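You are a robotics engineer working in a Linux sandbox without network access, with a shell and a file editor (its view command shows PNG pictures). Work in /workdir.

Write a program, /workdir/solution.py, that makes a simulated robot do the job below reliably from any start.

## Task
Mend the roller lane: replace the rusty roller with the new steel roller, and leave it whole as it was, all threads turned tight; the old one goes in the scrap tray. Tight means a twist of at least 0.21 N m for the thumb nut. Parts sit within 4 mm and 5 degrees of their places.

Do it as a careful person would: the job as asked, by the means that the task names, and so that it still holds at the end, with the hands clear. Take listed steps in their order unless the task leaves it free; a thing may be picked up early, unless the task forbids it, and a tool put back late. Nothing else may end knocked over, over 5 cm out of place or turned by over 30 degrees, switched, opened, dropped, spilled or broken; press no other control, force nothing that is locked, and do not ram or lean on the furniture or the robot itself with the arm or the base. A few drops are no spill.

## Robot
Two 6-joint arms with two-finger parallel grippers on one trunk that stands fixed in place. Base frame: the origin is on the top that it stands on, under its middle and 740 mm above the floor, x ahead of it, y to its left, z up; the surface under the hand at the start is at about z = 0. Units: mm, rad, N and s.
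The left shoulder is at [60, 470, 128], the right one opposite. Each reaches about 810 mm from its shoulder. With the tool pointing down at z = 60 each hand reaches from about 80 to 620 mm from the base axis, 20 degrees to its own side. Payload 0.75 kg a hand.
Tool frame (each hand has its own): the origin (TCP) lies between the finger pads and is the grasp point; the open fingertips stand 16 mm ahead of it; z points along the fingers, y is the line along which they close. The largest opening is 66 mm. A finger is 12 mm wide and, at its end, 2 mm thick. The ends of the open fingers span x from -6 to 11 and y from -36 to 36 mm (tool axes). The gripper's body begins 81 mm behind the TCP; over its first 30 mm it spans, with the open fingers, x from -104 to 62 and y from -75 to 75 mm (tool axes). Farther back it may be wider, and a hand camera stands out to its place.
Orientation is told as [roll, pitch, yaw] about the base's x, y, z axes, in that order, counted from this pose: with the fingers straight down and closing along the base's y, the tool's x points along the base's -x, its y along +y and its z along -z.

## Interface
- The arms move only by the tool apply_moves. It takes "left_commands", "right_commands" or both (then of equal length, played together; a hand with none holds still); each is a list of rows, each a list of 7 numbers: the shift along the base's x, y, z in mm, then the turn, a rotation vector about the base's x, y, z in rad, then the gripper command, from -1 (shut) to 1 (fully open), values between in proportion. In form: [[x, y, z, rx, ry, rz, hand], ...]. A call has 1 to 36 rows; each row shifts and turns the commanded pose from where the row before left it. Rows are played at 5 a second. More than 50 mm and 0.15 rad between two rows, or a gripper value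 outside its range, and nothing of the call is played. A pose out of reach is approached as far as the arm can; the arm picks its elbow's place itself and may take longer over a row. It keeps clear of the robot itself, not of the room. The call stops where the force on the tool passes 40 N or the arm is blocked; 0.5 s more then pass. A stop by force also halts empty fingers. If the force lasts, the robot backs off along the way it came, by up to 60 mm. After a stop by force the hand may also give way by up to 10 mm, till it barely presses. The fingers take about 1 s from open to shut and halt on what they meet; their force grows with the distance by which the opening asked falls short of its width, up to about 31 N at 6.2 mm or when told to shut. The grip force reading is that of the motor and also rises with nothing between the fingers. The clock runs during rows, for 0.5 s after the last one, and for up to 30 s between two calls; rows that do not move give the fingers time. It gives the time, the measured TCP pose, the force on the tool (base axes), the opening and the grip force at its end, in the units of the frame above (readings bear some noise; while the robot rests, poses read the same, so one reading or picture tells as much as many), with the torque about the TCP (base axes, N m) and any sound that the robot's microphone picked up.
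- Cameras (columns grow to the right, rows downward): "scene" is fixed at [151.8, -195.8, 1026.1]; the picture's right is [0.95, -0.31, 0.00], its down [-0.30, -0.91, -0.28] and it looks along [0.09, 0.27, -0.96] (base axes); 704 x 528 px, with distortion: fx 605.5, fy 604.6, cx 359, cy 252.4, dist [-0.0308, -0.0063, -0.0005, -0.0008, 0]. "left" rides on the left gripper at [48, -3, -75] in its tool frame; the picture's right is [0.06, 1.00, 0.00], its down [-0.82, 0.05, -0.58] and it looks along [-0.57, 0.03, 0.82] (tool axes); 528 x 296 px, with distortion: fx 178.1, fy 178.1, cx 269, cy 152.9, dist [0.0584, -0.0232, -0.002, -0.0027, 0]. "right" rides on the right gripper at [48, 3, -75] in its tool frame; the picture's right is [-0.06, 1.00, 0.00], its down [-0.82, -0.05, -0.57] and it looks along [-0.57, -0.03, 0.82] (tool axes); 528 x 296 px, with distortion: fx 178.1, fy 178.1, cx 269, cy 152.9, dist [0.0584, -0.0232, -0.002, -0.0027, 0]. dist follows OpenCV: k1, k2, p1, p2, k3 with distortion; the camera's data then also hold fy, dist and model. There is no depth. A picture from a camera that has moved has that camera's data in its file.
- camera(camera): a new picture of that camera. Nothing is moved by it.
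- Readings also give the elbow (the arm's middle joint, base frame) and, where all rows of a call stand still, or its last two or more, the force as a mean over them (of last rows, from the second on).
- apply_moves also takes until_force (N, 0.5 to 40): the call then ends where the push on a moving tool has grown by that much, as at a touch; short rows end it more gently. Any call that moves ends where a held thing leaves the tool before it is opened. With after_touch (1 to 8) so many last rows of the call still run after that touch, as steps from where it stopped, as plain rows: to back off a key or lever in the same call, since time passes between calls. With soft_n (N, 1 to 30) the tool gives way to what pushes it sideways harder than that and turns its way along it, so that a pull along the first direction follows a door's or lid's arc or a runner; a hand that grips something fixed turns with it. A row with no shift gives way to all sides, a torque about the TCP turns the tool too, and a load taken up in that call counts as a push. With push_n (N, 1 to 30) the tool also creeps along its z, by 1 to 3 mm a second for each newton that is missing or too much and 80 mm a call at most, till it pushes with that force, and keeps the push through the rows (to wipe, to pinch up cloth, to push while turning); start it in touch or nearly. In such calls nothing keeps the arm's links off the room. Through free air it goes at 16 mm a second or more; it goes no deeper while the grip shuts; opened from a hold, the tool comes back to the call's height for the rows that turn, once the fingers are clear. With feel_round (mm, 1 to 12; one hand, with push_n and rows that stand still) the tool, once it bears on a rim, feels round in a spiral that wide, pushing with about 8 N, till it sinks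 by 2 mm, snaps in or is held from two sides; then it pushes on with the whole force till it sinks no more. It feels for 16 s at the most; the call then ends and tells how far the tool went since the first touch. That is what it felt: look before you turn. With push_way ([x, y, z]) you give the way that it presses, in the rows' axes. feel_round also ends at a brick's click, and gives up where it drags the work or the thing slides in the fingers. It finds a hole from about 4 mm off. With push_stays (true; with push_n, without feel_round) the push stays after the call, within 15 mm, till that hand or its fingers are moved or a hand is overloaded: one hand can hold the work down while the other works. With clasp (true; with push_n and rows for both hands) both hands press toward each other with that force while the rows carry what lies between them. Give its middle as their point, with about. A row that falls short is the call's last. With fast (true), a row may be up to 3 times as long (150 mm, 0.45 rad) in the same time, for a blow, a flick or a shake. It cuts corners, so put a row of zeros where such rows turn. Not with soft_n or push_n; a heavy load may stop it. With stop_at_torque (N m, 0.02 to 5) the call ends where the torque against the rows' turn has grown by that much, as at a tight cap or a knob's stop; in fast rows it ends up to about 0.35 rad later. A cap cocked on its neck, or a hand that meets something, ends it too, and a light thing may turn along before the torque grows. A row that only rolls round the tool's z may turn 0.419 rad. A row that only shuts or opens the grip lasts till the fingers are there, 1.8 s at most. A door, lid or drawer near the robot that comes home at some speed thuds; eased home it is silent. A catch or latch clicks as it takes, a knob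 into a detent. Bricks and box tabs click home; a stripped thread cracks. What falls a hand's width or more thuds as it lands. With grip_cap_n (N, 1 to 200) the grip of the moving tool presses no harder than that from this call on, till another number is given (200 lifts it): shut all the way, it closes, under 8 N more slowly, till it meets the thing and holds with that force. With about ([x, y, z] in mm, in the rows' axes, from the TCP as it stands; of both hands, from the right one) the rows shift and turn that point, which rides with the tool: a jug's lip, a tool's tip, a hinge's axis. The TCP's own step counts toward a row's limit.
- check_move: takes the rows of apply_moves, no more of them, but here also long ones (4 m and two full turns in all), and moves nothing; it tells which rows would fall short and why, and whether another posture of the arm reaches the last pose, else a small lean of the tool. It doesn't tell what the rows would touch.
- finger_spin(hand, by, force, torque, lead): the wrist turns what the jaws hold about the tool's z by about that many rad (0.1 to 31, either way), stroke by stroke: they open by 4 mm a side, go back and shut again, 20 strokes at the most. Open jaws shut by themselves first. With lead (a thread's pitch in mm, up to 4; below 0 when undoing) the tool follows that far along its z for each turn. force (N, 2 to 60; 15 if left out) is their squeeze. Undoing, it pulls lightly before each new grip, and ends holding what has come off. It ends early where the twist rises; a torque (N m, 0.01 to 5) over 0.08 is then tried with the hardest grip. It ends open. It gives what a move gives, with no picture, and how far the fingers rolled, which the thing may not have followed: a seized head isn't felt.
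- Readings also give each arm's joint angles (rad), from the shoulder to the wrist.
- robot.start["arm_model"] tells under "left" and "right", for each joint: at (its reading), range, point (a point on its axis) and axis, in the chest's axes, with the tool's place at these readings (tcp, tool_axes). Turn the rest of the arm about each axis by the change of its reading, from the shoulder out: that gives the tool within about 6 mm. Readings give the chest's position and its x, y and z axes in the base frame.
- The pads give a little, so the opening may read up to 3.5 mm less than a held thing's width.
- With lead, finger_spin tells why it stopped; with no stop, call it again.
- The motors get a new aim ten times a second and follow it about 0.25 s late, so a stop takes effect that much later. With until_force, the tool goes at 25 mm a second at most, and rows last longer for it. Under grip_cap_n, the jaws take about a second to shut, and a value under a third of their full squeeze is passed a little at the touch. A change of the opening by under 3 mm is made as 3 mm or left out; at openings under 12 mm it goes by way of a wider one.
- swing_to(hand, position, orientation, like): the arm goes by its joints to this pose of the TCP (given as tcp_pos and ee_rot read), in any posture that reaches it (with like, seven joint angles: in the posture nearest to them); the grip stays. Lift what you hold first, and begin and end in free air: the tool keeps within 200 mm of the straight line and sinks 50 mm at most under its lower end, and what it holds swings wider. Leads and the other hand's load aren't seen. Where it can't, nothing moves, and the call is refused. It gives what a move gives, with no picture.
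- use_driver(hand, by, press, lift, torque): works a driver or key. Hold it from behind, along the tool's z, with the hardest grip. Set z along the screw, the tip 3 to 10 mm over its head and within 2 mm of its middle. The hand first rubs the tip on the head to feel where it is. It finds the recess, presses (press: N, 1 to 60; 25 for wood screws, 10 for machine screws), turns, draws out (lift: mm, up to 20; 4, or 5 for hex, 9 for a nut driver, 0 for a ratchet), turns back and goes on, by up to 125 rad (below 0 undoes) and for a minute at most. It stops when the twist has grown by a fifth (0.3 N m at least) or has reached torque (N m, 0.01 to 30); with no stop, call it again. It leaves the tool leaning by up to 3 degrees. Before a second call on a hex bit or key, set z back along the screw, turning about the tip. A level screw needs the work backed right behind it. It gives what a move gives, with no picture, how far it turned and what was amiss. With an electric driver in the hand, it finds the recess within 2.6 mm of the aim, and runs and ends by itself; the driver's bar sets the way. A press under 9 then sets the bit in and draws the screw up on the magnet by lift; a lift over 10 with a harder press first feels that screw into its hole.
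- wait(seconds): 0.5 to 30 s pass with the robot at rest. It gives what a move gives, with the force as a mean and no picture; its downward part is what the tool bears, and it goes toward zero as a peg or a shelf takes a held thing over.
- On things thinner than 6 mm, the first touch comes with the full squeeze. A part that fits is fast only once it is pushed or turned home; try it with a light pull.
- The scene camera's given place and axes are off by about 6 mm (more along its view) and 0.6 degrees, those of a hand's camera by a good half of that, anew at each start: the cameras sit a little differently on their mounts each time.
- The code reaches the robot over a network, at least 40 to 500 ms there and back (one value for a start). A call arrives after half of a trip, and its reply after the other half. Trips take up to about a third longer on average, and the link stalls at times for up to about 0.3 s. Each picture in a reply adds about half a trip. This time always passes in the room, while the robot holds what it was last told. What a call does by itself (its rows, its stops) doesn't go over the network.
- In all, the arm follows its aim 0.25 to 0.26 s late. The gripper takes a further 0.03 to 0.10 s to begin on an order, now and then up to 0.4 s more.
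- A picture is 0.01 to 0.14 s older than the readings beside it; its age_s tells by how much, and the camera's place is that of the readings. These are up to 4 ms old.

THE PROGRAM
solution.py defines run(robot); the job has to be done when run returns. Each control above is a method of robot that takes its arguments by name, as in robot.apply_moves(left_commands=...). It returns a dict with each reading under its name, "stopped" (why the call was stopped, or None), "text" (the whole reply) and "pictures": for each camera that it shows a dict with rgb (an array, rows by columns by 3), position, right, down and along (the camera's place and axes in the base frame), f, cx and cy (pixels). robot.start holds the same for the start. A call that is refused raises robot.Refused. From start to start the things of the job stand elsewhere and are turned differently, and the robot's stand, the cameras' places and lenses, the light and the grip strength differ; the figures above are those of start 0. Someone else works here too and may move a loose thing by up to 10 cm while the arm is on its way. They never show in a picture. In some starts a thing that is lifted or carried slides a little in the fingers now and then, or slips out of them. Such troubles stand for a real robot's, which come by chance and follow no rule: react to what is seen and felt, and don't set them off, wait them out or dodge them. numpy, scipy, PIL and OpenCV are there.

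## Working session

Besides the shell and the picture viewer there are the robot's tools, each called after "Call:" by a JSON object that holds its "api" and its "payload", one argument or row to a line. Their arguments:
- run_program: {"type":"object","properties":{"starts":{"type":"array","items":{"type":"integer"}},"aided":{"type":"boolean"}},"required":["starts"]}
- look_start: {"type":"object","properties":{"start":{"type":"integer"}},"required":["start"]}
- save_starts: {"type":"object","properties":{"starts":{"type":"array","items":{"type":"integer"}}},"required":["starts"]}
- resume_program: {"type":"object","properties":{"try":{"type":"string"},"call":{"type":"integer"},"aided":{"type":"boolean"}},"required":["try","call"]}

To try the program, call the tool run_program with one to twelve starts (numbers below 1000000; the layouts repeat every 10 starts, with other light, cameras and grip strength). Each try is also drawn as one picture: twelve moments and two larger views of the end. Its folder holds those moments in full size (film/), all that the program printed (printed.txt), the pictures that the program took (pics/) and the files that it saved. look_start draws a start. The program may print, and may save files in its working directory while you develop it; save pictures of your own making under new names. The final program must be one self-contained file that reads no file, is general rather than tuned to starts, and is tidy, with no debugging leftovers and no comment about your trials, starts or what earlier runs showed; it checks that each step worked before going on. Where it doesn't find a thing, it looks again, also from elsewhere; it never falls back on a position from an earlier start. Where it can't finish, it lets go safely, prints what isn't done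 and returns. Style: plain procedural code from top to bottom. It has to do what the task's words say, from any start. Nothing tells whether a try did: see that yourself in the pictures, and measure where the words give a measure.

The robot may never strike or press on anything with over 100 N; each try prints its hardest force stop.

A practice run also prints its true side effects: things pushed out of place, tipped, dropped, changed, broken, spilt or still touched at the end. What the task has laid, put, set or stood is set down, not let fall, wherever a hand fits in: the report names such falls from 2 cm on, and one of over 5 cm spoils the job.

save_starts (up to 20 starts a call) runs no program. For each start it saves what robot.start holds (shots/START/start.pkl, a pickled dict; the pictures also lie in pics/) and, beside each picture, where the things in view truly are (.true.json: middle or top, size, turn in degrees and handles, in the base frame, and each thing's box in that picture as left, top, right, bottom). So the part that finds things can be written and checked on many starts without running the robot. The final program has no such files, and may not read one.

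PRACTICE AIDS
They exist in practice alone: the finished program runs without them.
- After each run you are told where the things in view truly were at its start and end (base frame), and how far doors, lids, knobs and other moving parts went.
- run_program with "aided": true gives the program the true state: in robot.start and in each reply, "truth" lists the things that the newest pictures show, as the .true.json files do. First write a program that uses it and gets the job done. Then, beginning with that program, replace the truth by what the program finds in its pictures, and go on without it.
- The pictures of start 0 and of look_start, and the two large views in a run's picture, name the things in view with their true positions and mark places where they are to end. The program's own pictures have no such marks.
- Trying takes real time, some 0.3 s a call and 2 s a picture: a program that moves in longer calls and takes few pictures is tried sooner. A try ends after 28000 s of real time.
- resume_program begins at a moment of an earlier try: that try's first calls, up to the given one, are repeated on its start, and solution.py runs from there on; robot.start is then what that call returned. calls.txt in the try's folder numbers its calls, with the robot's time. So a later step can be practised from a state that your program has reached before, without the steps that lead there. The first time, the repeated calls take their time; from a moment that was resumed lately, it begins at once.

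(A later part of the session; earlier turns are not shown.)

```bash
cd /workdir; cat dev/devtail.py dev/mk.sh dev/x11.py dev/x10.py dev/ed.py; cat dev/v.py
```

```text
# ======== development logging
import pickle as _pk, os as _os, time as _time, functools as _ft, base64 as _b64, zlib as _zl
_LOG=open('log.txt','w'); _N={'views':0,'calls':0,'depth':0,'t':0,'truth':None}
np.set_printoptions(suppress=True,precision=2,linewidth=200)
def log(*a):
    _LOG.write('  '*_N['depth']+' '.join(str(np.round(x,2)) if isinstance(x,(float,np.floating)) else str(x) for x in a)+'\n'); _LOG.flush()
def vec(T): return np.r_[T[:3,3],turn_of(T)/DEG]
def xyzw(T): return None if T is None else np.round(np.r_[T[:3,3],yaw_of(T)/DEG],1)
def dg(a,b): return gap(a,b)*[1,1,1,1/DEG,1/DEG,1/DEG]
def keep(tag,view,**k):
    d={a:b for a,b in view.items() if a not in('maps','rgb')}; d['rgb']=view['rgb'].astype(np.uint8); d.update(k); d['tag']=f"{_N['views']} {tag}"
    with open('views.pkl','ab') as f: _pk.dump(d,f)
    view['n']=_N['views']; _N['views']+=1; return view['n']
def brief(arm):
    r=arm['reply']; h=arm['hand']
    return f"F={r[h+'_force']} T={r[h+'_ft_torque']} o={r[h+'_opening']} g={r[h+'_gripper_force']}"+(f" STOP={r['stopped']}" if r['stopped'] else '')
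class _Robot:
    def __init__(s,r): s._r=r; s.start=r.start; s.Refused=r.Refused
    def __getattr__(s,n):
        f=getattr(s._r,n)
        def g(**k):
            _N['calls']+=1; r=f(**k); _N['t']=r.get('t',_N['t'])
            if 'truth' in r: _N['truth']=r['truth']
            for l in r['text'].split('\n'):
                if 'sound' in l or 'heard' in l: log('SOUND',l)
            if r.get('stopped'): log('STOPPED',r['stopped'])
            return r
        return g
def _strip(room):
    arms=[{k:v for k,v in a.items() if k not in('robot','reply')} for a in room['arms']]
    out={k:v for k,v in room.items() if k not in('robot','arms','worker')}
    out['arms']=arms; out['worker']=[a is room.get('worker') for a in room['arms']]
    return out
def checkpoint(room,tag):
    class P(_pk.Pickler):
        def persistent_id(s,o):
            if isinstance(o,dict) and 'solids' in o: return ('body',_pk.dumps(o['solids']))
    with open(f"state_{_N['calls']}.pkl",'wb') as f: P(f).dump(_strip(room))
    log('CHECKPOINT',_N['calls'],tag,'t',_N['t'],'cpu',round(_time.process_time()))
def restore(robot,state,calls):
    import io
    class U(_pk.Unpickler):
        def persistent_load(s,p): return make_body(_pk.loads(p[1]))
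    room=U(io.BytesIO(_zl.decompress(_b64.b85decode(state)))).load(); _N['calls']=calls
    room['robot']=robot; r=robot.wait(seconds=0.5)
    for a in room['arms']: a['robot']=robot; note(a,r)
    room['worker']=room['arms'][room['worker'].index(True)]
    return room
def _name(a):
    if isinstance(a,dict): return a.get('name') or a.get('hand')
    if isinstance(a,np.ndarray) and a.shape==(4,4): return str(xyzw(a))
    if isinstance(a,(int,float)): return str(round(a,2))
def _trace(name):
    f=globals()[name]
    def g(*a,**k):
        log(name,*[n for n in map(_name,a) if n],f"[c{_N['calls']}]"); _N['depth']+=1
        try: r=f(*a,**k)
        except Trouble as e: _N['depth']-=1; log('TROUBLE',name,e); raise
        _N['depth']-=1
        if r is not None and name not in('approach',): log(' ->',xyzw(r) if isinstance(r,np.ndarray) and r.shape==(4,4) else r)
        return r
    globals()[name]=g
_FITS=[]
_fit=fit
def fit(view,body,T0,pivot,spread,others=(),reaches=(10,6,4,3)):
    r=_fit(view,body,T0,pivot,spread,others,reaches); _FITS[:]=[r]
    with open('fits.pkl','ab') as f: _pk.dump((view.get('n'),body['solids'],T0,pivot,spread,[(b['solids'],T) for b,T in others],reaches,r),f)
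    return r
_tv=take_view
_hf=hide_fingers
def hide_fingers(view,*a):
    _hf(view,*a); view['n']=_N['views']
def take_view(room,arm):
    v=_tv(room,arm); keep(arm['hand'],v,tool=where(arm),mount=arm['mount'],truth=_N['truth']); return v
_sv=scene_view
def scene_view(room):
    v=_sv(room); keep('scene',v); return v
_loc=locate
def locate(arm,view,thing,doubt,guess=None):
    b=where(arm); a=thing['at']; ok=_loc(arm,view,thing,doubt,guess); r=_FITS[0]
    log(f"v{view.get('n')} locate {thing['name']} {'ok' if ok else 'FAILED'} {r['share']:.2f}/{r['count']} at {xyzw(b@POINT_DOWN)} corr",np.round(dg(where(arm),b),1),'thing',np.round(dg(thing['at'],a)[[0,1,2,5]],1))
    return ok
_ch=check_hold
def check_hold(room,arm,view):
    ok=_ch(room,arm,view); r=_FITS[0]
    log(f"v{view.get('n')} hold {'ok' if ok else 'FAILED'} {r['share']:.2f}/{r['count']}",np.round(dg(arm['in_hand'],inv(arm['held']['hold']@POINT_DOWN)),1)); return ok
_se=search
def search(view,thing,near,*a):
    t=_time.process_time(); r=_se(view,thing,near,*a); log(f"v{view.get('n')} search {thing['name']}",xyzw(r[0]),r[1],'was',xyzw(near),f'{_time.process_time()-t:.1f}s'); return r
_low=lower
def lower(arm,goal,*a,**k):
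    global follow
    L=follow; tr=[]
    def l2(arm,*b,**c):
        L(arm,*b,**c); d=gap(where(arm),goal); tr.append(f"{d[2]:.1f}({d[0]:.1f},{d[1]:.1f}):{reading(arm,'force')[2]:.0f}")
    follow=l2
    try: r=_low(arm,goal,*a,**k)
    finally: follow=L; log('lower',' '.join(tr))
    return r
_roll=roll
def roll(arm,angle,*a,**k):
    b=where(arm); w=wrist(arm); r=_roll(arm,angle,*a,**k)
    log('roll',angle,'got',wrist(arm)-w,'shift',np.round(gap(where(arm),b)[:3],1),'tilt',np.round((where(arm)[:2,2]-b[:2,2])/DEG,1),brief(arm),k or ''); return r
_sg=set_grip
def set_grip(arm,o,**k):
    g=arm['grip']; r=_sg(arm,o,**k)
    if g!=arm['grip'] and o<15: log('grip',o,brief(arm))
    return r
_set=settle
def settle(arm,goal,*a,**k):
    c=_N['calls']; _set(arm,goal,*a,**k); log('settle',_N['calls']-c,np.round(dg(goal,where(arm)),1))
for _n in ('survey find_lane hunt inspect find_again approach pick_up lift set_down seat put_in_lane offset_seen share_bench unscrew comes_off screw_on tighten screw_down take scrap refit lay_aside find_fallen recover').split():
    if _n in globals(): _trace(_n)
_per=persist
def persist(room,step,part):
    room['step']=room.get('step',-1)+1; checkpoint(room,f"before {room['step']} {part['name']}"); return _per(room,step,part)
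_fo=follow
def true_things(robot,name):
    return [(t['centre'],t['yaw'],t['tilt']) for t in robot.camera(camera='scene').get('truth',[]) if t['name']==name and 'centre' in t]
#!/bin/bash
# mk.sh runfile [state.pkl]
cd /workdir; (cat src/[a-y]*.py dev/devtail.py; [ -n "$2" ] && python3 dev/embed.py $2; cat $1) > solution.py; python3 -m py_compile solution.py
def run(robot):
    robot=_Robot(robot); room=make_room(robot)
    try: mend(room); print('done')
    except (Trouble,robot.Refused) as e:
        print(e); checkpoint(room,'failed')
        for a in room['arms']: log(a['hand'],xyzw(where(a)@POINT_DOWN),a['held'] and a['held']['name'])
def run(robot):
    robot=_Robot(robot); room=restore(robot,_STATE,_CALLS); arm=room['worker']; nut=room['stacks'][0][0]
    def tr():
        r=robot.camera(camera='left')
        return [(t['centre'],t['yaw']) for t in r.get('truth',[]) if t['name']=='thumb nut' and 'centre' in t and t['centre'][2]>50]
    log('start',wrist(arm),brief(arm),tr())
    regrip(room,arm,nut,1.0); log('gripped',wrist(arm),brief(arm),tr())
    def sweep(step,limit,n):
        w0=wrist(arm)
        for k in range(n):
            _roll(arm,step); tz=reading(arm,'ft_torque')[2]
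            log(f"{step*(k+1):.3f} got {wrist(arm)-w0:.3f}",brief(arm),tr() if k%2 else '')
            if abs(tz)>limit: break
    sweep(-0.03,0.55,25)
    set_grip(arm,42); log('open',brief(arm),tr())
    regrip(room,arm,nut,0.0); log('gripped',wrist(arm),brief(arm),tr())
    sweep(0.03,0.9,25)
    sweep(-0.05,1.1,40)
    set_grip(arm,42); log('open',brief(arm),tr())
def sub(path,a,b,n=1):
    path='/workdir/'+path
    s=open(path).read(); assert s.count(a)>=1,(path,a)
    if n==1: assert s.count(a)==1,(path,a,s.count(a))
    open(path,'w').write(s.replace(a,b))
def redef(path,name,text):
    import re
    path='/workdir/'+path; s=open(path).read(); a=s.index('def '+name+'(')
    m=re.search(r'\n\n\n(?=\S)',s[a:]); b=a+m.start()+1 if m else len(s)
    open(path,'w').write(s[:a]+text.lstrip('\n')+s[b:] if text else s[:a]+s[b+2:])
import sys,pickle,json,time,glob,os
sys.path.insert(0,'/workdir')
for f in sorted(glob.glob('/workdir/src/[a-y]*.py')): exec(compile(open(f).read(),f,'exec'))
np.set_printoptions(suppress=True,precision=2,linewidth=170)
def overlay(view,things,sc=2.5,crop=None,text='',gamma=0.8,reach=3,others=()):
    im=(255*(view['rgb'][:,:,::-1]/255)**gamma).astype(np.uint8)
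    im=cv2.resize(im,None,fx=sc,fy=sc,interpolation=cv2.INTER_CUBIC)
    for i,(b,T) in enumerate(things):
        pts,px,n,a,c=expected_edges(view,b,T,[t for j,t in enumerate(things) if j!=i]+list(others))
        if len(px)==0: continue
        off,ok=find_edges(view,px,n,a,c,reach)
        for p,nn,o,k in zip(px,n,off,ok):
            q=tuple(((p+0.5)*sc*16-8).astype(int))
            cv2.circle(im,q,18,(0,255,0) if k and abs(o)<1 else ((255,255,0) if k else (255,0,255)),-1,cv2.LINE_AA,4)
    if crop: im=im[int(crop[1]*sc):int(crop[3]*sc),int(crop[0]*sc):int(crop[2]*sc)].copy()
    cv2.putText(im,text,(4,im.shape[0]-6),0,0.5,(255,255,255),1)
    return im
def sheet(ims,cols,out='/workdir/dev/z.png'):
    H=max(i.shape[0] for i in ims);W=max(i.shape[1] for i in ims)
    ims=[cv2.copyMakeBorder(i,0,H-i.shape[0],0,W-i.shape[1],cv2.BORDER_CONSTANT) for i in ims]
    while len(ims)%cols: ims.append(np.zeros_like(ims[0]))
    cv2.imwrite(out,np.vstack([np.hstack(ims[k:k+cols]) for k in range(0,len(ims),cols)]))
def start(s): return pickle.load(open(f'/workdir/shots/{s}/start.pkl','rb'))
def truth(s):
    T={}
    for c in ['scene','left','right']:
        for t in json.load(open(f'/workdir/shots/{s}/pics/000_{c}.true.json'))['things']:
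            if 'centre' in t: T[(t['name'],tuple(t['centre']))]=t
    return list(T.values())
def true_lane(s):
    T=truth(s); t=[t for t in T if t['name']=='roller lane frame'][0]
    n=np.array([t['centre'] for t in T if t['name']=='steel roller' and t['centre'][2]>40]); n=n[np.argsort(-n[:,1])]
    d=n[-1]-n[0]
    return flat(*t['centre'][:2],0,np.arctan2(d[1],d[0]))
def vec(T): return np.r_[T[:3,3],turn_of(T)/DEG]
def tool(r,h='left'):
    T=np.eye(4); T[:3,:3]=Rotation.from_euler('xyz',r[h+'_ee_rot']).as_matrix()@np.diag([-1.,1,-1]); T[:3,3]=r[h+'_tcp_pos']; return T
def views(run):
    out=[]
    if not os.path.exists(run): run=sorted(glob.glob(f'/workdir/runs/{run}*'))[-1]
    with open(run+'/views.pkl','rb') as f:
        while True:
            try: out.append(pickle.load(f))
            except EOFError: break
    return out
def live(d):
    d=dict(d); d['rgb']=d['rgb'].astype(np.float32); d['maps']=colour_maps(d['rgb']); return d
def plain(d,sc=1.0,crop=None,gamma=0.8,text=None):
    im=(255*(d['rgb'][:,:,::-1]/255)**gamma).astype(np.uint8)
    if crop: im=im[crop[1]:crop[3],crop[0]:crop[2]]
    im=cv2.resize(im,None,fx=sc,fy=sc,interpolation=cv2.INTER_CUBIC)
    cv2.putText(im,text or d.get('tag',''),(4,im.shape[0]-6),0,0.5,(255,255,255),1); return im

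def lane_state(gone=0,rusty=3):
    solids=frame_solids()
    for k,x in enumerate(SLOTS): solids+=placed(roller_solids(RUST if k==rusty else STEEL),flat(x,0,AXLE_Z,np.pi/2))
    for y in (-SIDE_Y,SIDE_Y):
        if y<0 or gone<3: solids+=placed(bar_solids(12,GREY),flat(0,y,56))
        if y<0 or gone<2: solids+=placed(bar_solids(26,YELLOW),flat(0,y,75))
        if y<0 or gone<1: solids+=placed(nut_solids(),flat(0,y,96))
    return make_body(solids)

def fits(run):
    out=[]
    if not os.path.exists(run): run=sorted(glob.glob(f'/workdir/runs/{run}*'))[-1]
    with open(run+'/fits.pkl','rb') as f:
        while True:
            try: out.append(pickle.load(f))
            except EOFError: break
    return out
def show_fit(run,n,k=-1,sc=1.6,crop=None,V=None,F=None):
    V=V or views(run); F=[f for f in (F or fits(run)) if f[0]==n]
    v=live(V[n])
    if not F: return plain(v,sc,crop)
    _,sol,T0,piv,spread,others,reaches,r=F[k]
    return overlay(v,[(make_body(sol),r['T'])],sc,crop,f"{n} {r['share']:.2f}/{r['count']}",others=[(make_body(s),T) for s,T in others])

def load_state(path):
    import io
    class U(pickle.Unpickler):
        def persistent_load(s,p): return make_body(pickle.loads(p[1]))
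    room=U(open(path,'rb')).load()
    room['worker']=room['arms'][room['worker'].index(True)]
    return room
def map_picture(room,sc=2,text=''):
    im=np.zeros(GRID.shape[:2]+(3,),np.uint8)
    im[room['open']]=(60,60,60); im[room['bare']]=(60,110,150); im[tall_things(room)]//=2; im[tall_things(room),0]+=90
    for t in lying_about(room): im[covered([t],0)]={'lane':(255,120,0),'tray':(0,0,255),'bar':(0,255,255),'nut':(80,80,255)}.get(t['kind'],(220,220,220))
    im=cv2.resize(im,None,fx=sc,fy=sc,interpolation=cv2.INTER_NEAREST)
    for a in room['arms']:
        c=tuple(((a['shoulder']-GRID[0,0])/CELL*sc).astype(int))
        for r in (200,300,400,500): cv2.circle(im,c,int(r/CELL*sc),(0,160,0),1)
    im=np.ascontiguousarray(im.transpose(1,0,2)[::-1,::-1])
    cv2.putText(im,text,(4,im.shape[0]-6),0,0.5,(255,255,255),1)
    return im
```

```bash
cd /workdir/runs/019_start17; cat printed.txt; grep -n "CHECKPOINT\|TROUBLE" log.txt; awk '/before 12/{f=1} f' log.txt | grep -v "settle\|^ *grip" | cut -c1-190 | head -130
```

```text
Trying again: the near thumb nut does not come tight.
Trying again: the near thumb nut does not come tight.
Trying again: the near thumb nut does not come tight.
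Trying again: the near thumb nut does not come tight.
the near thumb nut does not come tight
34:CHECKPOINT 30 before 0 far thumb nut t 83.8 cpu 13
111:CHECKPOINT 143 before 1 far guide rail t 231.7 cpu 15
128:CHECKPOINT 174 before 2 far keeper bar t 263.9 cpu 16
145:CHECKPOINT 209 before 3 near thumb nut t 299.3 cpu 16
222:CHECKPOINT 321 before 4 near guide rail t 437.8 cpu 18
239:CHECKPOINT 355 before 5 near keeper bar t 479.8 cpu 19
256:CHECKPOINT 389 before 6 rusty roller t 521.4 cpu 20
298:CHECKPOINT 463 before 7 new roller t 627.2 cpu 22
333:CHECKPOINT 525 before 8 far keeper bar t 707.0 cpu 23
358:CHECKPOINT 580 before 9 far guide rail t 761.0 cpu 24
383:CHECKPOINT 625 before 10 near keeper bar t 802.1 cpu 25
408:CHECKPOINT 673 before 11 near guide rail t 854.6 cpu 26
433:CHECKPOINT 714 before 12 far thumb nut t 902.0 cpu 27
522:CHECKPOINT 841 before 13 near thumb nut t 1074.1 cpu 29
700:  TROUBLE screw_down the near thumb nut does not come tight
701:TROUBLE screw_on the near thumb nut does not come tight
870:  TROUBLE screw_down the near thumb nut does not come tight
871:TROUBLE screw_on the near thumb nut does not come tight
1040:  TROUBLE screw_down the near thumb nut does not come tight
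1041:TROUBLE screw_on the near thumb nut does not come tight
1210:  TROUBLE screw_down the near thumb nut does not come tight
1211:TROUBLE screw_on the near thumb nut does not come tight
1380:  TROUBLE screw_down the near thumb nut does not come tight
1381:TROUBLE screw_on the near thumb nut does not come tight
1382:CHECKPOINT 1952 failed t 2114.0 cpu 52
CHECKPOINT 714 before 12 far thumb nut t 902.0 cpu 27
screw_on far thumb nut [c714]
  take left far thumb nut [c714]
    pick_up left far thumb nut [c714]
      approach left far thumb nut [c714]
        v116 locate far thumb nut ok 0.92/58 at [337.  415.5 151.4 -10.7] corr [-0.7 -0.   0.1  0.2 -0.3 -0. ] thing [-0.  -0.1  0.  -0. ]
        v117 locate far thumb nut ok 0.91/80 at [335.8 420.4  55.  -10. ] corr [-0.  -0.1 -0.1  0.  -0.  -0. ] thing [-0.   0.3  0.  -0. ]
        v118 locate far thumb nut ok 0.85/93 at [336.6 419.7  19.7 -10.2] corr [-0.1  0.   0.  -0.  -0.  -0. ] thing [ 0.5  0.   0.  -0. ]
      lift left far thumb nut [c723]
        v119 hold ok 0.87/67 [-1.6  0.1 -1.1  0.   0.3 -0. ]
  seat left 8.0 [c726]
    v120 hold ok 0.88/69 [-1.6  0.2 -1.4 -0.   0.3 -0. ]
    v120 locate lane ok 0.69/335 at [310.7 190.9 148.9 -48.3] corr [-0.2  0.5 -0.7 -0.2 -0.2  0.2] thing [ 0.  -0.1  0.  -0. ]
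    v121 hold ok 0.89/66 [-1.7  0.2 -1.2 -0.1  0.2 -0. ]
    v121 locate lane ok 0.64/258 at [312.  187.6 128.4 -48. ] corr [-0.2 -0.1  0.2 -0.1  0.1 -0.1] thing [0.1 0.  0.  0. ]
    lower 6.5(0.8,-0.6):2 2.4(0.2,-0.0):1 2.3(0.2,-0.0):5 2.3(0.1,0.1):6 -1.6(0.3,0.2):4
    lower 11.0(-0.2,0.8):5 10.9(-0.2,0.8):12
  roll -2.68 got -2.68 shift [ 2.6 -1.6 -0.5] tilt [ 0.2 -0.7] F=[-1.3, 3.0, 6.1] T=[0.0, 0.02, 0.04] o=29.2 g=33.3 
  screw_down left far thumb nut [c741]
    roll 5.41 got 5.4 shift [1.  0.1 2.7] tilt [ 0.3 -0. ] F=[-3.0, 2.7, -4.0] T=[-0.09, -0.13, -0.08] o=42.2 g=0.0 
    offset_seen left far thumb nut 0.3 [c745]
      v122 locate lane ok 0.81/398 at [314.7 188.5 119.9 107.3] corr [-0.1  0.2 -0.2  0.7  0.2  0.3] thing [ 0.1 -0.1  0.  -0. ]
     -> [ 0.03  0.05  0.29 -0.    0.   -0.  ]
    lower 2.8(0.0,-0.0):9 2.8(-0.0,-0.0):10
    roll -5.4 got -5.39 shift [ 1.3  1.  -1.3] tilt [ 0.4 -0.4] F=[-5.2, 3.4, 1.4] T=[0.03, -0.06, 0.1] o=29.2 g=32.8 {'stop_at_torque': 0.12}
    roll 5.39 got 5.38 shift [ 1.3 -0.5  4.9] tilt [ 0.3 -0.1] F=[-1.4, 1.3, -4.0] T=[-0.1, -0.05, -0.06] o=42.2 g=0.1 
    offset_seen left far thumb nut 0.3 [c758]
      v123 locate lane ok 0.82/407 at [315.2 189.3 122.5 107.3] corr [ 0.1 -0.1 -0.   0.  -0.   0.1] thing [-0.  0.  0. -0.]
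     -> [-0.03  0.01 -0.13  0.   -0.    0.  ]
    roll -5.4 got -5.39 shift [ 0.7  0.9 -1.2] tilt [ 0.1 -0.1] F=[0.8, 0.4, 1.1] T=[-0.17, 0.1, 0.1] o=30.0 g=32.8 {'stop_at_torque': 0.12}
    roll 5.4 got 5.39 shift [ 1.1 -0.4  4.3] tilt [ 0.2 -0.1] F=[-0.4, 0.1, -2.8] T=[-0.03, 0.04, -0.05] o=42.2 g=0.1 
    offset_seen left far thumb nut 0.3 [c768]
      v124 locate lane ok 0.82/403 at [313.8 188.6 120.9 107.3] corr [ 0.2 -0.1  0.1  0.  -0.  -0.1] thing [-0.1  0.   0.   0. ]
     -> [-0.01  0.02 -0.04  0.   -0.   -0.  ]
    roll -5.39 got -5.37 shift [ 0.4  0.7 -1.1] tilt [0.2 0.1] F=[-1.4, 1.1, -2.9] T=[0.18, -0.06, 0.1] o=29.6 g=32.8 {'stop_at_torque': 0.12}
    roll 5.38 got 5.38 shift [ 0.3 -0.6  2.5] tilt [ 0.4 -0.1] F=[1.7, -0.1, -2.3] T=[0.04, 0.14, -0.07] o=41.4 g=0.1 
    offset_seen left far thumb nut 0.3 [c781]
      v125 locate lane ok 0.84/428 at [312.  188.2 119.1 107.1] corr [ 0.1 -0.1 -0.1  0.   0.1  0. ] thing [-0.  0.  0.  0.]
     -> [-0.03 -0.04 -0.05  0.   -0.    0.  ]
    roll -5.38 got -5.36 shift [ 1.   1.  -1.4] tilt [ 0.3 -0.1] F=[0.1, -0.6, 0.5] T=[0.23, 0.14, 0.1] o=29.2 g=33.3 {'stop_at_torque': 0.12}
    roll 5.38 got 5.37 shift [-0.3  0.8  3.8] tilt [ 0.2 -0.1] F=[-0.7, 1.8, -2.6] T=[0.06, 0.13, -0.07] o=42.2 g=0.1 
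    offset_seen left far thumb nut 0.3 [c793]
      v126 locate lane ok 0.83/425 at [314.5 187.9 116.1 107.7] corr [-0.  -0.  -0.2  0.  -0.   0. ] thing [ 0. -0.  0. -0.]
     -> [-0.02  0.04 -0.12  0.   -0.   -0.  ]
    roll -5.4 got -5.4 shift [-0.2 -0.3 -1. ] tilt [-0.  -0.1] F=[0.9, 0.0, 1.6] T=[-0.16, 0.12, 0.12] o=30.0 g=33.0 {'stop_at_torque': 0.12}
    roll 5.4 got 5.39 shift [-0.5 -3.   3.2] tilt [ 0.5 -0.6] F=[-0.5, 0.2, -1.3] T=[0.05, 0.0, -0.1] o=41.8 g=0.0 
    offset_seen left far thumb nut 0.3 [c802]
      v127 locate lane ok 0.84/433 at [309.9 186.5 116.6 106.9] corr [ 0.1 -0.2 -0.2 -0.   0.  -0.1] thing [-0.   0.1  0.   0. ]
     -> [-0.03 -0.07  0.12  0.   -0.    0.  ]
    roll -5.39 got -5.39 shift [ 0.6  0.6 -0.9] tilt [ 0.1 -0.4] F=[1.9, -2.4, -1.3] T=[0.01, 0.19, 0.13] o=30.0 g=33.0 {'stop_at_torque': 0.12}
    roll 5.4 got 5.38 shift [ 0.1 -0.5  3. ] tilt [-0.2 -0. ] F=[-2.0, 2.1, -3.9] T=[-0.11, -0.08, -0.05] o=42.2 g=0.0 
    offset_seen left far thumb nut 0.3 [c816]
      v128 locate lane ok 0.84/421 at [311.7 188.8 118.3 107. ] corr [-0.1  0.1  0.2  0.  -0.   0.1] thing [ 0.1 -0.   0.  -0. ]
     -> [-0.03 -0.06 -0.21  0.   -0.    0.  ]
    STOPPED stopped in row 25 (left hand): the torque grew by the amount asked; the commanded pose is now the measured one
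    roll -5.38 got -2.85 shift [-0.6  0.3 -0.1] tilt [0.1 0.2] F=[0.2, 0.6, 0.5] T=[-0.16, -0.03, -0.31] o=29.2 g=32.8 STOP=stopped in row 25 (left hand): the torque grew by the amount asked
    roll 2.86 got 2.85 shift [-0.2 -0.5  0.3] tilt [-0.2 -0.1] F=[-3.8, 3.6, -2.4] T=[-0.08, -0.09, -0.08] o=42.2 g=0.1 
    offset_seen left far thumb nut 0.3 [c828]
      v129 locate lane ok 0.82/442 at [308.4 191.4 129.8 106.9] corr [-0.1 -0.  -0.1  0.1  0.1 -0.1] thing [0.1 0.  0.  0. ]
     -> [-0.01 -0.    0.32  0.   -0.    0.  ]
    tighten left [c832]
      roll -0.05 got -0.04 shift [-0.1 -0.  -0. ] tilt [ 0.  -0.2] F=[3.6, -6.7, 0.3] T=[0.2, -0.01, 0.43] o=30.0 g=33.2 
      roll -0.05 got -0.05 shift [-0.  -0.4 -0. ] tilt [ 0.  -0.2] F=[3.1, -6.1, 0.2] T=[0.13, 0.04, 0.27] o=29.6 g=32.8 
      roll -0.05 got -0.04 shift [ 0.3 -0.3  0.1] tilt [ 0. -0.] F=[3.3, -5.2, 0.6] T=[-0.05, 0.16, 0.35] o=29.2 g=33.5 
      roll -0.05 got -0.05 shift [-0.1  0.3  0. ] tilt [0. 0.] F=[4.8, -7.1, 1.1] T=[-0.05, 0.09, 0.44] o=29.2 g=33.0 
      roll -0.05 got -0.05 shift [ 0. -0.  0.] tilt [0. 0.] F=[4.4, -6.0, 1.1] T=[-0.04, 0.13, 0.48] o=29.2 g=32.9 
      roll -0.05 got -0.05 shift [-0.5  0.1 -0.4] tilt [-0.   0.1] F=[1.5, -4.7, 0.9] T=[-0.22, -0.01, 0.5] o=29.2 g=32.9 
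      roll -0.05 got -0.04 shift [0.  0.1 0. ] tilt [-0.   0.1] F=[4.8, -7.4, -0.8] T=[-0.07, 0.14, 0.52] o=29.2 g=33.2 
     -> True
CHECKPOINT 841 before 13 near thumb nut t 1074.1 cpu 29
screw_on near thumb nut [c841]
  take left near thumb nut [c841]
    pick_up left near thumb nut [c841]
      approach left near thumb nut [c841]
        v130 locate near thumb nut ok 0.95/60 at [428.2 566.3 151.8  15.4] corr [ 0.2 -0.   1.  -0.4 -0.1 -0.2] thing [ 0.1 -0.3  0.  -0. ]
        v131 locate near thumb nut ok 0.92/82 at [428.  571.6  55.6  15. ] corr [-0.  -0.1  0.2 -0.  -0.  -0. ] thing [ 0.1  0.2  0.  -0. ]
        v132 locate near thumb nut ok 0.88/88 at [428.9 570.8  20.8  15.5] corr [-0.1 -0.   0.2 -0.  -0.  -0. ] thing [ 0.3  0.1  0.  -0. ]
      lift left near thumb nut [c849]
        v133 hold ok 0.85/68 [-0.7  0.1  1.   0.1  0.2 -0. ]
  seat left 8.0 [c852]
    v134 hold ok 0.84/68 [ 0.4  0.   3.8  0.1  3.4 -0. ]
    v134 locate lane ok 0.76/325 at [143.7 187.7 156.7 -74.5] corr [ 0.9  0.2 -0.7 -0.2  0.3  0. ] thing [-0.1 -0.   0.   0. ]
    v135 hold ok 0.88/68 [ 0.1  0.   4.8  0.1  5.3 -0. ]
    v135 locate lane ok 0.78/322 at [140.6 184.2 132.9 -74.2] corr [-0.  -0.3  0.2 -0.   0.  -0.1] thing [-0.1  0.1  0.   0. ]
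    lower 5.5(-0.2,-0.2):2 3.2(-0.2,0.2):4 1.2(0.2,0.3):1 0.8(0.3,0.3):3 -0.3(0.5,0.3):2
    lower 11.7(0.7,0.7):1 11.6(0.7,0.8):13
  roll -2.71 got -2.69 shift [ 0.5 -1.  -2.3] tilt [ 0.  -0.1] F=[0.7, -0.8, 3.4] T=[-0.12, 0.1, 0.12] o=29.2 g=33.2 
  screw_down left near thumb nut [c867]
    roll 5.37 got 5.36 shift [ 0.3 -1.3  1.5] tilt [-0.1 -0.4] F=[0.6, -2.0, -1.9] T=[0.09, 0.08, -0.09] o=42.2 g=0.0 
    offset_seen left near thumb nut 0.3 [c871]
      v136 locate lane ok 0.83/465 at [141.9 184.4 125.2  79.9] corr [-0.2  0.2  0.1  0.3 -0.2  0.1] thing [-0. -0.  0. -0.]
     -> [ 0.03  0.28  0.72 -0.    0.   -0.  ]
    lower 2.9(0.0,-0.1):2 2.9(0.0,-0.1):10
    roll -5.38 got -5.38 shift [ 0.3 -0.  -1.2] tilt [ 0.  -0.2] F=[-2.0, 0.8, 7.4] T=[0.12, -0.06, 0.07] o=29.6 g=32.9 {'stop_at_torque': 0.12}
    roll 5.4 got 5.38 shift [ 1.1 -1.3  3. ] tilt [ 0.3 -0.9] F=[0.5, -3.4, -0.7] T=[0.09, 0.08, -0.04] o=42.5 g=0.0 
    offset_seen left near thumb nut 0.3 [c882]
      v137 locate lane ok 0.82/432 at [144.4 182.  122.9  80.6] corr [ 0.1  0.2  0.2 -0.   0.1  0.1] thing [-0.1 -0.1  0.  -0. ]
     -> [-0.01  0.39 -0.05 -0.   -0.    0.  ]
    roll -5.4 got -5.39 shift [ 0.7  0.2 -1. ] tilt [-0.1  0. ] F=[1.2, -1.4, -0.1] T=[-0.12, 0.15, 0.14] o=30.0 g=32.4 {'stop_at_torque': 0.12}
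    roll 5.39 got 5.4 shift [ 0.8 -0.2  2.1] tilt [ 0.2 -0.2] F=[0.8, 0.7, -2.7] T=[0.0, -0.04, -0.06] o=42.2 g=0.1 
    offset_seen left near thumb nut 0.3 [c894]
      v138 locate lane ok 0.80/415 at [144.  183.6 120.8  81.1] corr [-0.2 -0.1 -0.1 -0.1  0.1 -0.1] thing [0.1 0.1 0.  0. ]
     -> [ 0.02  0.39  0.12 -0.   -0.   -0.  ]
    roll -5.41 got -5.4 shift [ 1.   0.3 -1. ] tilt [-0.   0.1] F=[-0.4, 3.0, 0.6] T=[-0.06, 0.13, 0.07] o=29.2 g=33.2 {'stop_at_torque': 0.12}
    roll 5.39 got 5.38 shift [0.2 0.1 2.9] tilt [-0.  -0.1] F=[1.0, -1.4, -3.7] T=[0.02, -0.02, -0.12] o=42.2 g=0.0 
    offset_seen left near thumb nut 0.3 [c908]
      v139 locate lane ok 0.81/427 at [145.4 182.5 120.6  80. ] corr [ 0.   0.   0.  -0.1 -0.  -0.1] thing [-0. -0.  0.  0.]
     -> [-0.01  0.37 -0.21 -0.   -0.   -0.  ]
    roll -5.39 got -5.36 shift [-0.4 -0.4 -1.2] tilt [-0.1 -0.1] F=[0.1, -3.4, 1.5] T=[-0.13, 0.04, 0.15] o=29.2 g=32.6 {'stop_at_torque': 0.12}
    roll 5.37 got 5.36 shift [ 1.4 -0.3  2.7] tilt [ 0.  -0.5] F=[0.8, -1.8, -2.9] T=[0.02, -0.08, -0.09] o=42.2 g=0.0 
    offset_seen left near thumb nut 0.3 [c918]
      v140 locate lane ok 0.80/417 at [142.2 186.2 116.7  80.3] corr [ 0.1  0.1 -0.1  0.1 -0.   0.2] thing [-0.1 -0.1  0.  -0. ]
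     -> [ 0.    0.28  0.33 -0.   -0.   -0.  ]
    roll -5.41 got -5.4 shift [ 1.2 -0.3 -1.3] tilt [-0.  -0.2] F=[1.1, 1.7, -0.7] T=[-0.22, 0.14, 0.13] o=29.6 g=32.5 {'stop_at_torque': 0.12}
    roll 5.38 got 5.37 shift [ 0.7 -1.7  2.3] tilt [ 0.4 -0.6] F=[1.4, 0.2, -1.1] T=[0.04, 0.06, -0.04] o=41.4 g=0.0 
    offset_seen left near thumb nut 0.3 [c926]
      v141 locate lane ok 0.80/418 at [142.3 181.7 117.   79.7] corr [-0.   0.   0.1  0.   0.1 -0. ] thing [-0. -0.  0.  0.]
     -> [ 0.05  0.32  0.16 -0.   -0.   -0.  ]
    roll -5.38 got -5.37 shift [ 0.3  0.2 -1.1] tilt [-0.1  0.1] F=[-0.2, -0.4, 0.6] T=[-0.12, 0.12, 0.08] o=30.0 g=32.4 {'stop_at_torque': 0.12}
    roll 5.39 got 5.37 shift [ 1.  -0.5  1.7] tilt [ 0.1 -0.5] F=[0.3, 1.1, -2.5] T=[-0.08, -0.14, -0.14] o=42.2 g=0.0 
    offset_seen left near thumb nut 0.3 [c936]
      v142 locate lane ok 0.79/413 at [143.4 184.5 116.1  80. ] corr [ 0.  -0.1  0.2 -0.  -0.   0.1] thing [-0.  0.  0. -0.]
     -> [ 0.03  0.31  0.25 -0.   -0.   -0.  ]
    STOPPED stopped in row 25 (left hand): the torque grew by the amount asked; the commanded pose is now the measured one
    roll -5.39 got -2.9 shift [-0.1  1.7 -0.3] tilt [-0.2 -0.1] F=[0.9, -0.8, 1.3] T=[-0.02, 0.09, -0.33] o=29.2 g=33.2 STOP=stopped in row 25 (left hand): the torque grew by the amount aske
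    roll 2.9 got 2.9 shift [ 0.4 -0.9  0.5] tilt [ 0.  -0.2] F=[-1.7, 4.9, -2.9] T=[-0.11, 0.0, -0.03] o=42.5 g=0.0 
    offset_seen left near thumb nut 0.3 [c947]
      v143 locate lane ok 0.83/439 at [140.6 188.6 133.1  80.4] corr [ 0.  -0.  -0.  -0.   0.  -0.1] thing [-0.1  0.   0.   0. ]
     -> [ 0.03  0.35  0.08 -0.   -0.   -0.  ]
    STOPPED stopped in row 3 (left hand): the torque grew by the amount asked; the commanded pose is now the measured one
```

```bash
cd /workdir/runs/019_start17; sed -n 590,640p log.txt | grep -v "settle\|^ *grip" | cut -c1-170; cd ..; for s in 11 12 13 15 16 18; do echo == $s; grep -A45 "tighten left" 019_start$s/log.txt | awk '/tighten left/{printf "\n tw:"; f=1;next} f&&/roll -0.05/{match($0,/T=\[[^]]*\]/); s=substr($0,RSTART,RLENGTH); n=split(s,a,","); gsub(/\]/,"",a[3]); printf "%s",a[3];next} f&&/->/{printf " %s",$2; f=0}'; echo; done
```

```text
      v142 locate lane ok 0.79/413 at [143.4 184.5 116.1  80. ] corr [ 0.  -0.1  0.2 -0.  -0.   0.1] thing [-0.  0.  0. -0.]
     -> [ 0.03  0.31  0.25 -0.   -0.   -0.  ]
    STOPPED stopped in row 25 (left hand): the torque grew by the amount asked; the commanded pose is now the measured one
    roll -5.39 got -2.9 shift [-0.1  1.7 -0.3] tilt [-0.2 -0.1] F=[0.9, -0.8, 1.3] T=[-0.02, 0.09, -0.33] o=29.2 g=33.2 STOP=stopped in row 25 (left hand): the torque gre
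    roll 2.9 got 2.9 shift [ 0.4 -0.9  0.5] tilt [ 0.  -0.2] F=[-1.7, 4.9, -2.9] T=[-0.11, 0.0, -0.03] o=42.5 g=0.0 
    offset_seen left near thumb nut 0.3 [c947]
      v143 locate lane ok 0.83/439 at [140.6 188.6 133.1  80.4] corr [ 0.  -0.  -0.  -0.   0.  -0.1] thing [-0.1  0.   0.   0. ]
     -> [ 0.03  0.35  0.08 -0.   -0.   -0.  ]
    STOPPED stopped in row 3 (left hand): the torque grew by the amount asked; the commanded pose is now the measured one
    roll -5.39 got -0.06 shift [-0.1  0.2 -0. ] tilt [-0.1  0. ] F=[0.3, 1.7, -0.7] T=[0.05, 0.3, -0.25] o=29.2 g=32.7 STOP=stopped in row 3 (left hand): the torque grew 
    roll 0.05 got 0.04 shift [ 0.1 -0.   0.1] tilt [0.  0.1] F=[0.2, 2.8, -2.1] T=[0.09, 0.06, -0.08] o=42.5 g=0.2 
    offset_seen left near thumb nut 0.3 [c962]
      v144 locate lane ok 0.85/436 at [139.8 187.9 131.9  80.1] corr [-0.   0.  -0.  -0.   0.  -0.1] thing [-0. -0.  0.  0.]
     -> [ 0.03  0.31  0.12 -0.   -0.   -0.  ]
    STOPPED stopped in row 3 (left hand): the torque grew by the amount asked; the commanded pose is now the measured one
    roll -5.39 got -0.05 shift [-0.1  0.3  0. ] tilt [-0.1  0.2] F=[2.7, -1.6, 1.3] T=[0.12, 0.05, -0.31] o=29.2 g=32.9 STOP=stopped in row 3 (left hand): the torque grew
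    roll 0.06 got 0.05 shift [-0.2  0.3  0.1] tilt [-0.1  0.2] F=[0.8, 1.1, -1.9] T=[-0.15, 0.0, -0.04] o=42.5 g=0.1 
    offset_seen left near thumb nut 0.3 [c973]
      v145 locate lane ok 0.83/432 at [139.7 187.4 132.9  80.6] corr [ 0.   0.  -0.1  0.  -0.   0. ] thing [-0. -0.  0. -0.]
     -> [ 0.02  0.28 -0.08 -0.    0.   -0.  ]
    STOPPED stopped in row 3 (left hand): the torque grew by the amount asked; the commanded pose is now the measured one
    roll -5.4 got -0.14 shift [-0.1  0.  -0. ] tilt [-0.1 -0.1] F=[1.8, -0.4, 0.6] T=[0.19, 0.09, -0.32] o=29.2 g=33.3 STOP=stopped in row 3 (left hand): the torque grew 
    roll 0.12 got 0.12 shift [ 0.3 -0.4  0.2] tilt [ 0.1 -0.1] F=[0.6, -0.6, -2.1] T=[0.11, 0.11, -0.09] o=42.2 g=0.0 
    offset_seen left near thumb nut 0.3 [c983]
      v146 locate lane ok 0.82/423 at [140.4 186.1 133.   80.8] corr [-0.2  0.1 -0.1 -0.   0.   0. ] thing [ 0.1 -0.1  0.   0. ]
     -> [ 0.01  0.3   0.17 -0.   -0.   -0.  ]
    STOPPED stopped in row 3 (left hand): the torque grew by the amount asked; the commanded pose is now the measured one
    roll -5.41 got -0.16 shift [-0.5 -0.8  0. ] tilt [-0.1 -0.2] F=[2.4, -2.0, 1.8] T=[0.26, 0.33, -0.33] o=29.2 g=33.0 STOP=stopped in row 3 (left hand): the torque grew
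    roll 0.14 got 0.13 shift [ 0.3 -0.3  0.2] tilt [0.1 0. ] F=[0.6, 0.4, -0.3] T=[0.04, 0.07, -0.02] o=42.2 g=0.0 
    offset_seen left near thumb nut 0.3 [c996]
      v147 locate lane ok 0.83/442 at [138.9 185.4 132.3  79.8] corr [ 0.1 -0.1  0.1  0.   0.  -0. ] thing [-0.1  0.   0.   0. ]
     -> [ 0.03  0.27  0.09 -0.   -0.   -0.  ]
    STOPPED stopped in row 3 (left hand): the torque grew by the amount asked; the commanded pose is now the measured one
    roll -5.39 got -0.06 shift [-0.3 -0.6 -0.3] tilt [-0.2 -0.2] F=[1.8, -1.3, -1.5] T=[0.18, 0.37, -0.36] o=29.6 g=33.1 STOP=stopped in row 3 (left hand): the torque gre
    roll 0.05 got 0.05 shift [-0.1  0.2  0.3] tilt [ 0. -0.] F=[-1.2, 2.7, -3.8] T=[-0.15, 0.01, -0.06] o=41.4 g=0.0 
    offset_seen left near thumb nut 0.3 [c1006]
      v148 locate lane ok 0.81/419 at [139.9 186.8 132.5  80.4] corr [ 0.   0.1 -0.   0.   0.1 -0. ] thing [-0. -0.  0.  0.]
     -> [ 0.    0.25 -0.19 -0.   -0.   -0.  ]
== 11

 tw: 0.48 0.49 0.61 0.62 True
 tw: 0.3 0.35 0.42 0.45 0.46 0.51 0.55 True
== 12

 tw: 0.25 0.33 0.45 0.48 0.48 0.56 0.61 True
 tw: 0.38 0.42 0.52 0.49 0.45 0.36 0.28 0.43 0.58 0.45 0.6 0.64 True
== 13

 tw: 0.32 0.35 0.49 0.51 0.54 True
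 tw: 0.46 0.31 0.38 0.44 0.5 0.53 0.55 True
== 15

 tw: 0.4 0.46 0.45 0.42 0.44 0.5 0.56 True
 tw: 0.39 0.42 0.45 0.5 0.52 0.44 0.32 0.46 0.55 0.58 True
== 16

 tw: 0.41 0.46 0.48 0.57 True
 tw: 0.31 0.43 0.43 0.48 0.53 True
== 18

 tw: 0.43 0.48 0.56 0.57 True
 tw: 0.46 0.51 0.39 0.29 0.42 0.5 0.64 0.64 True
```

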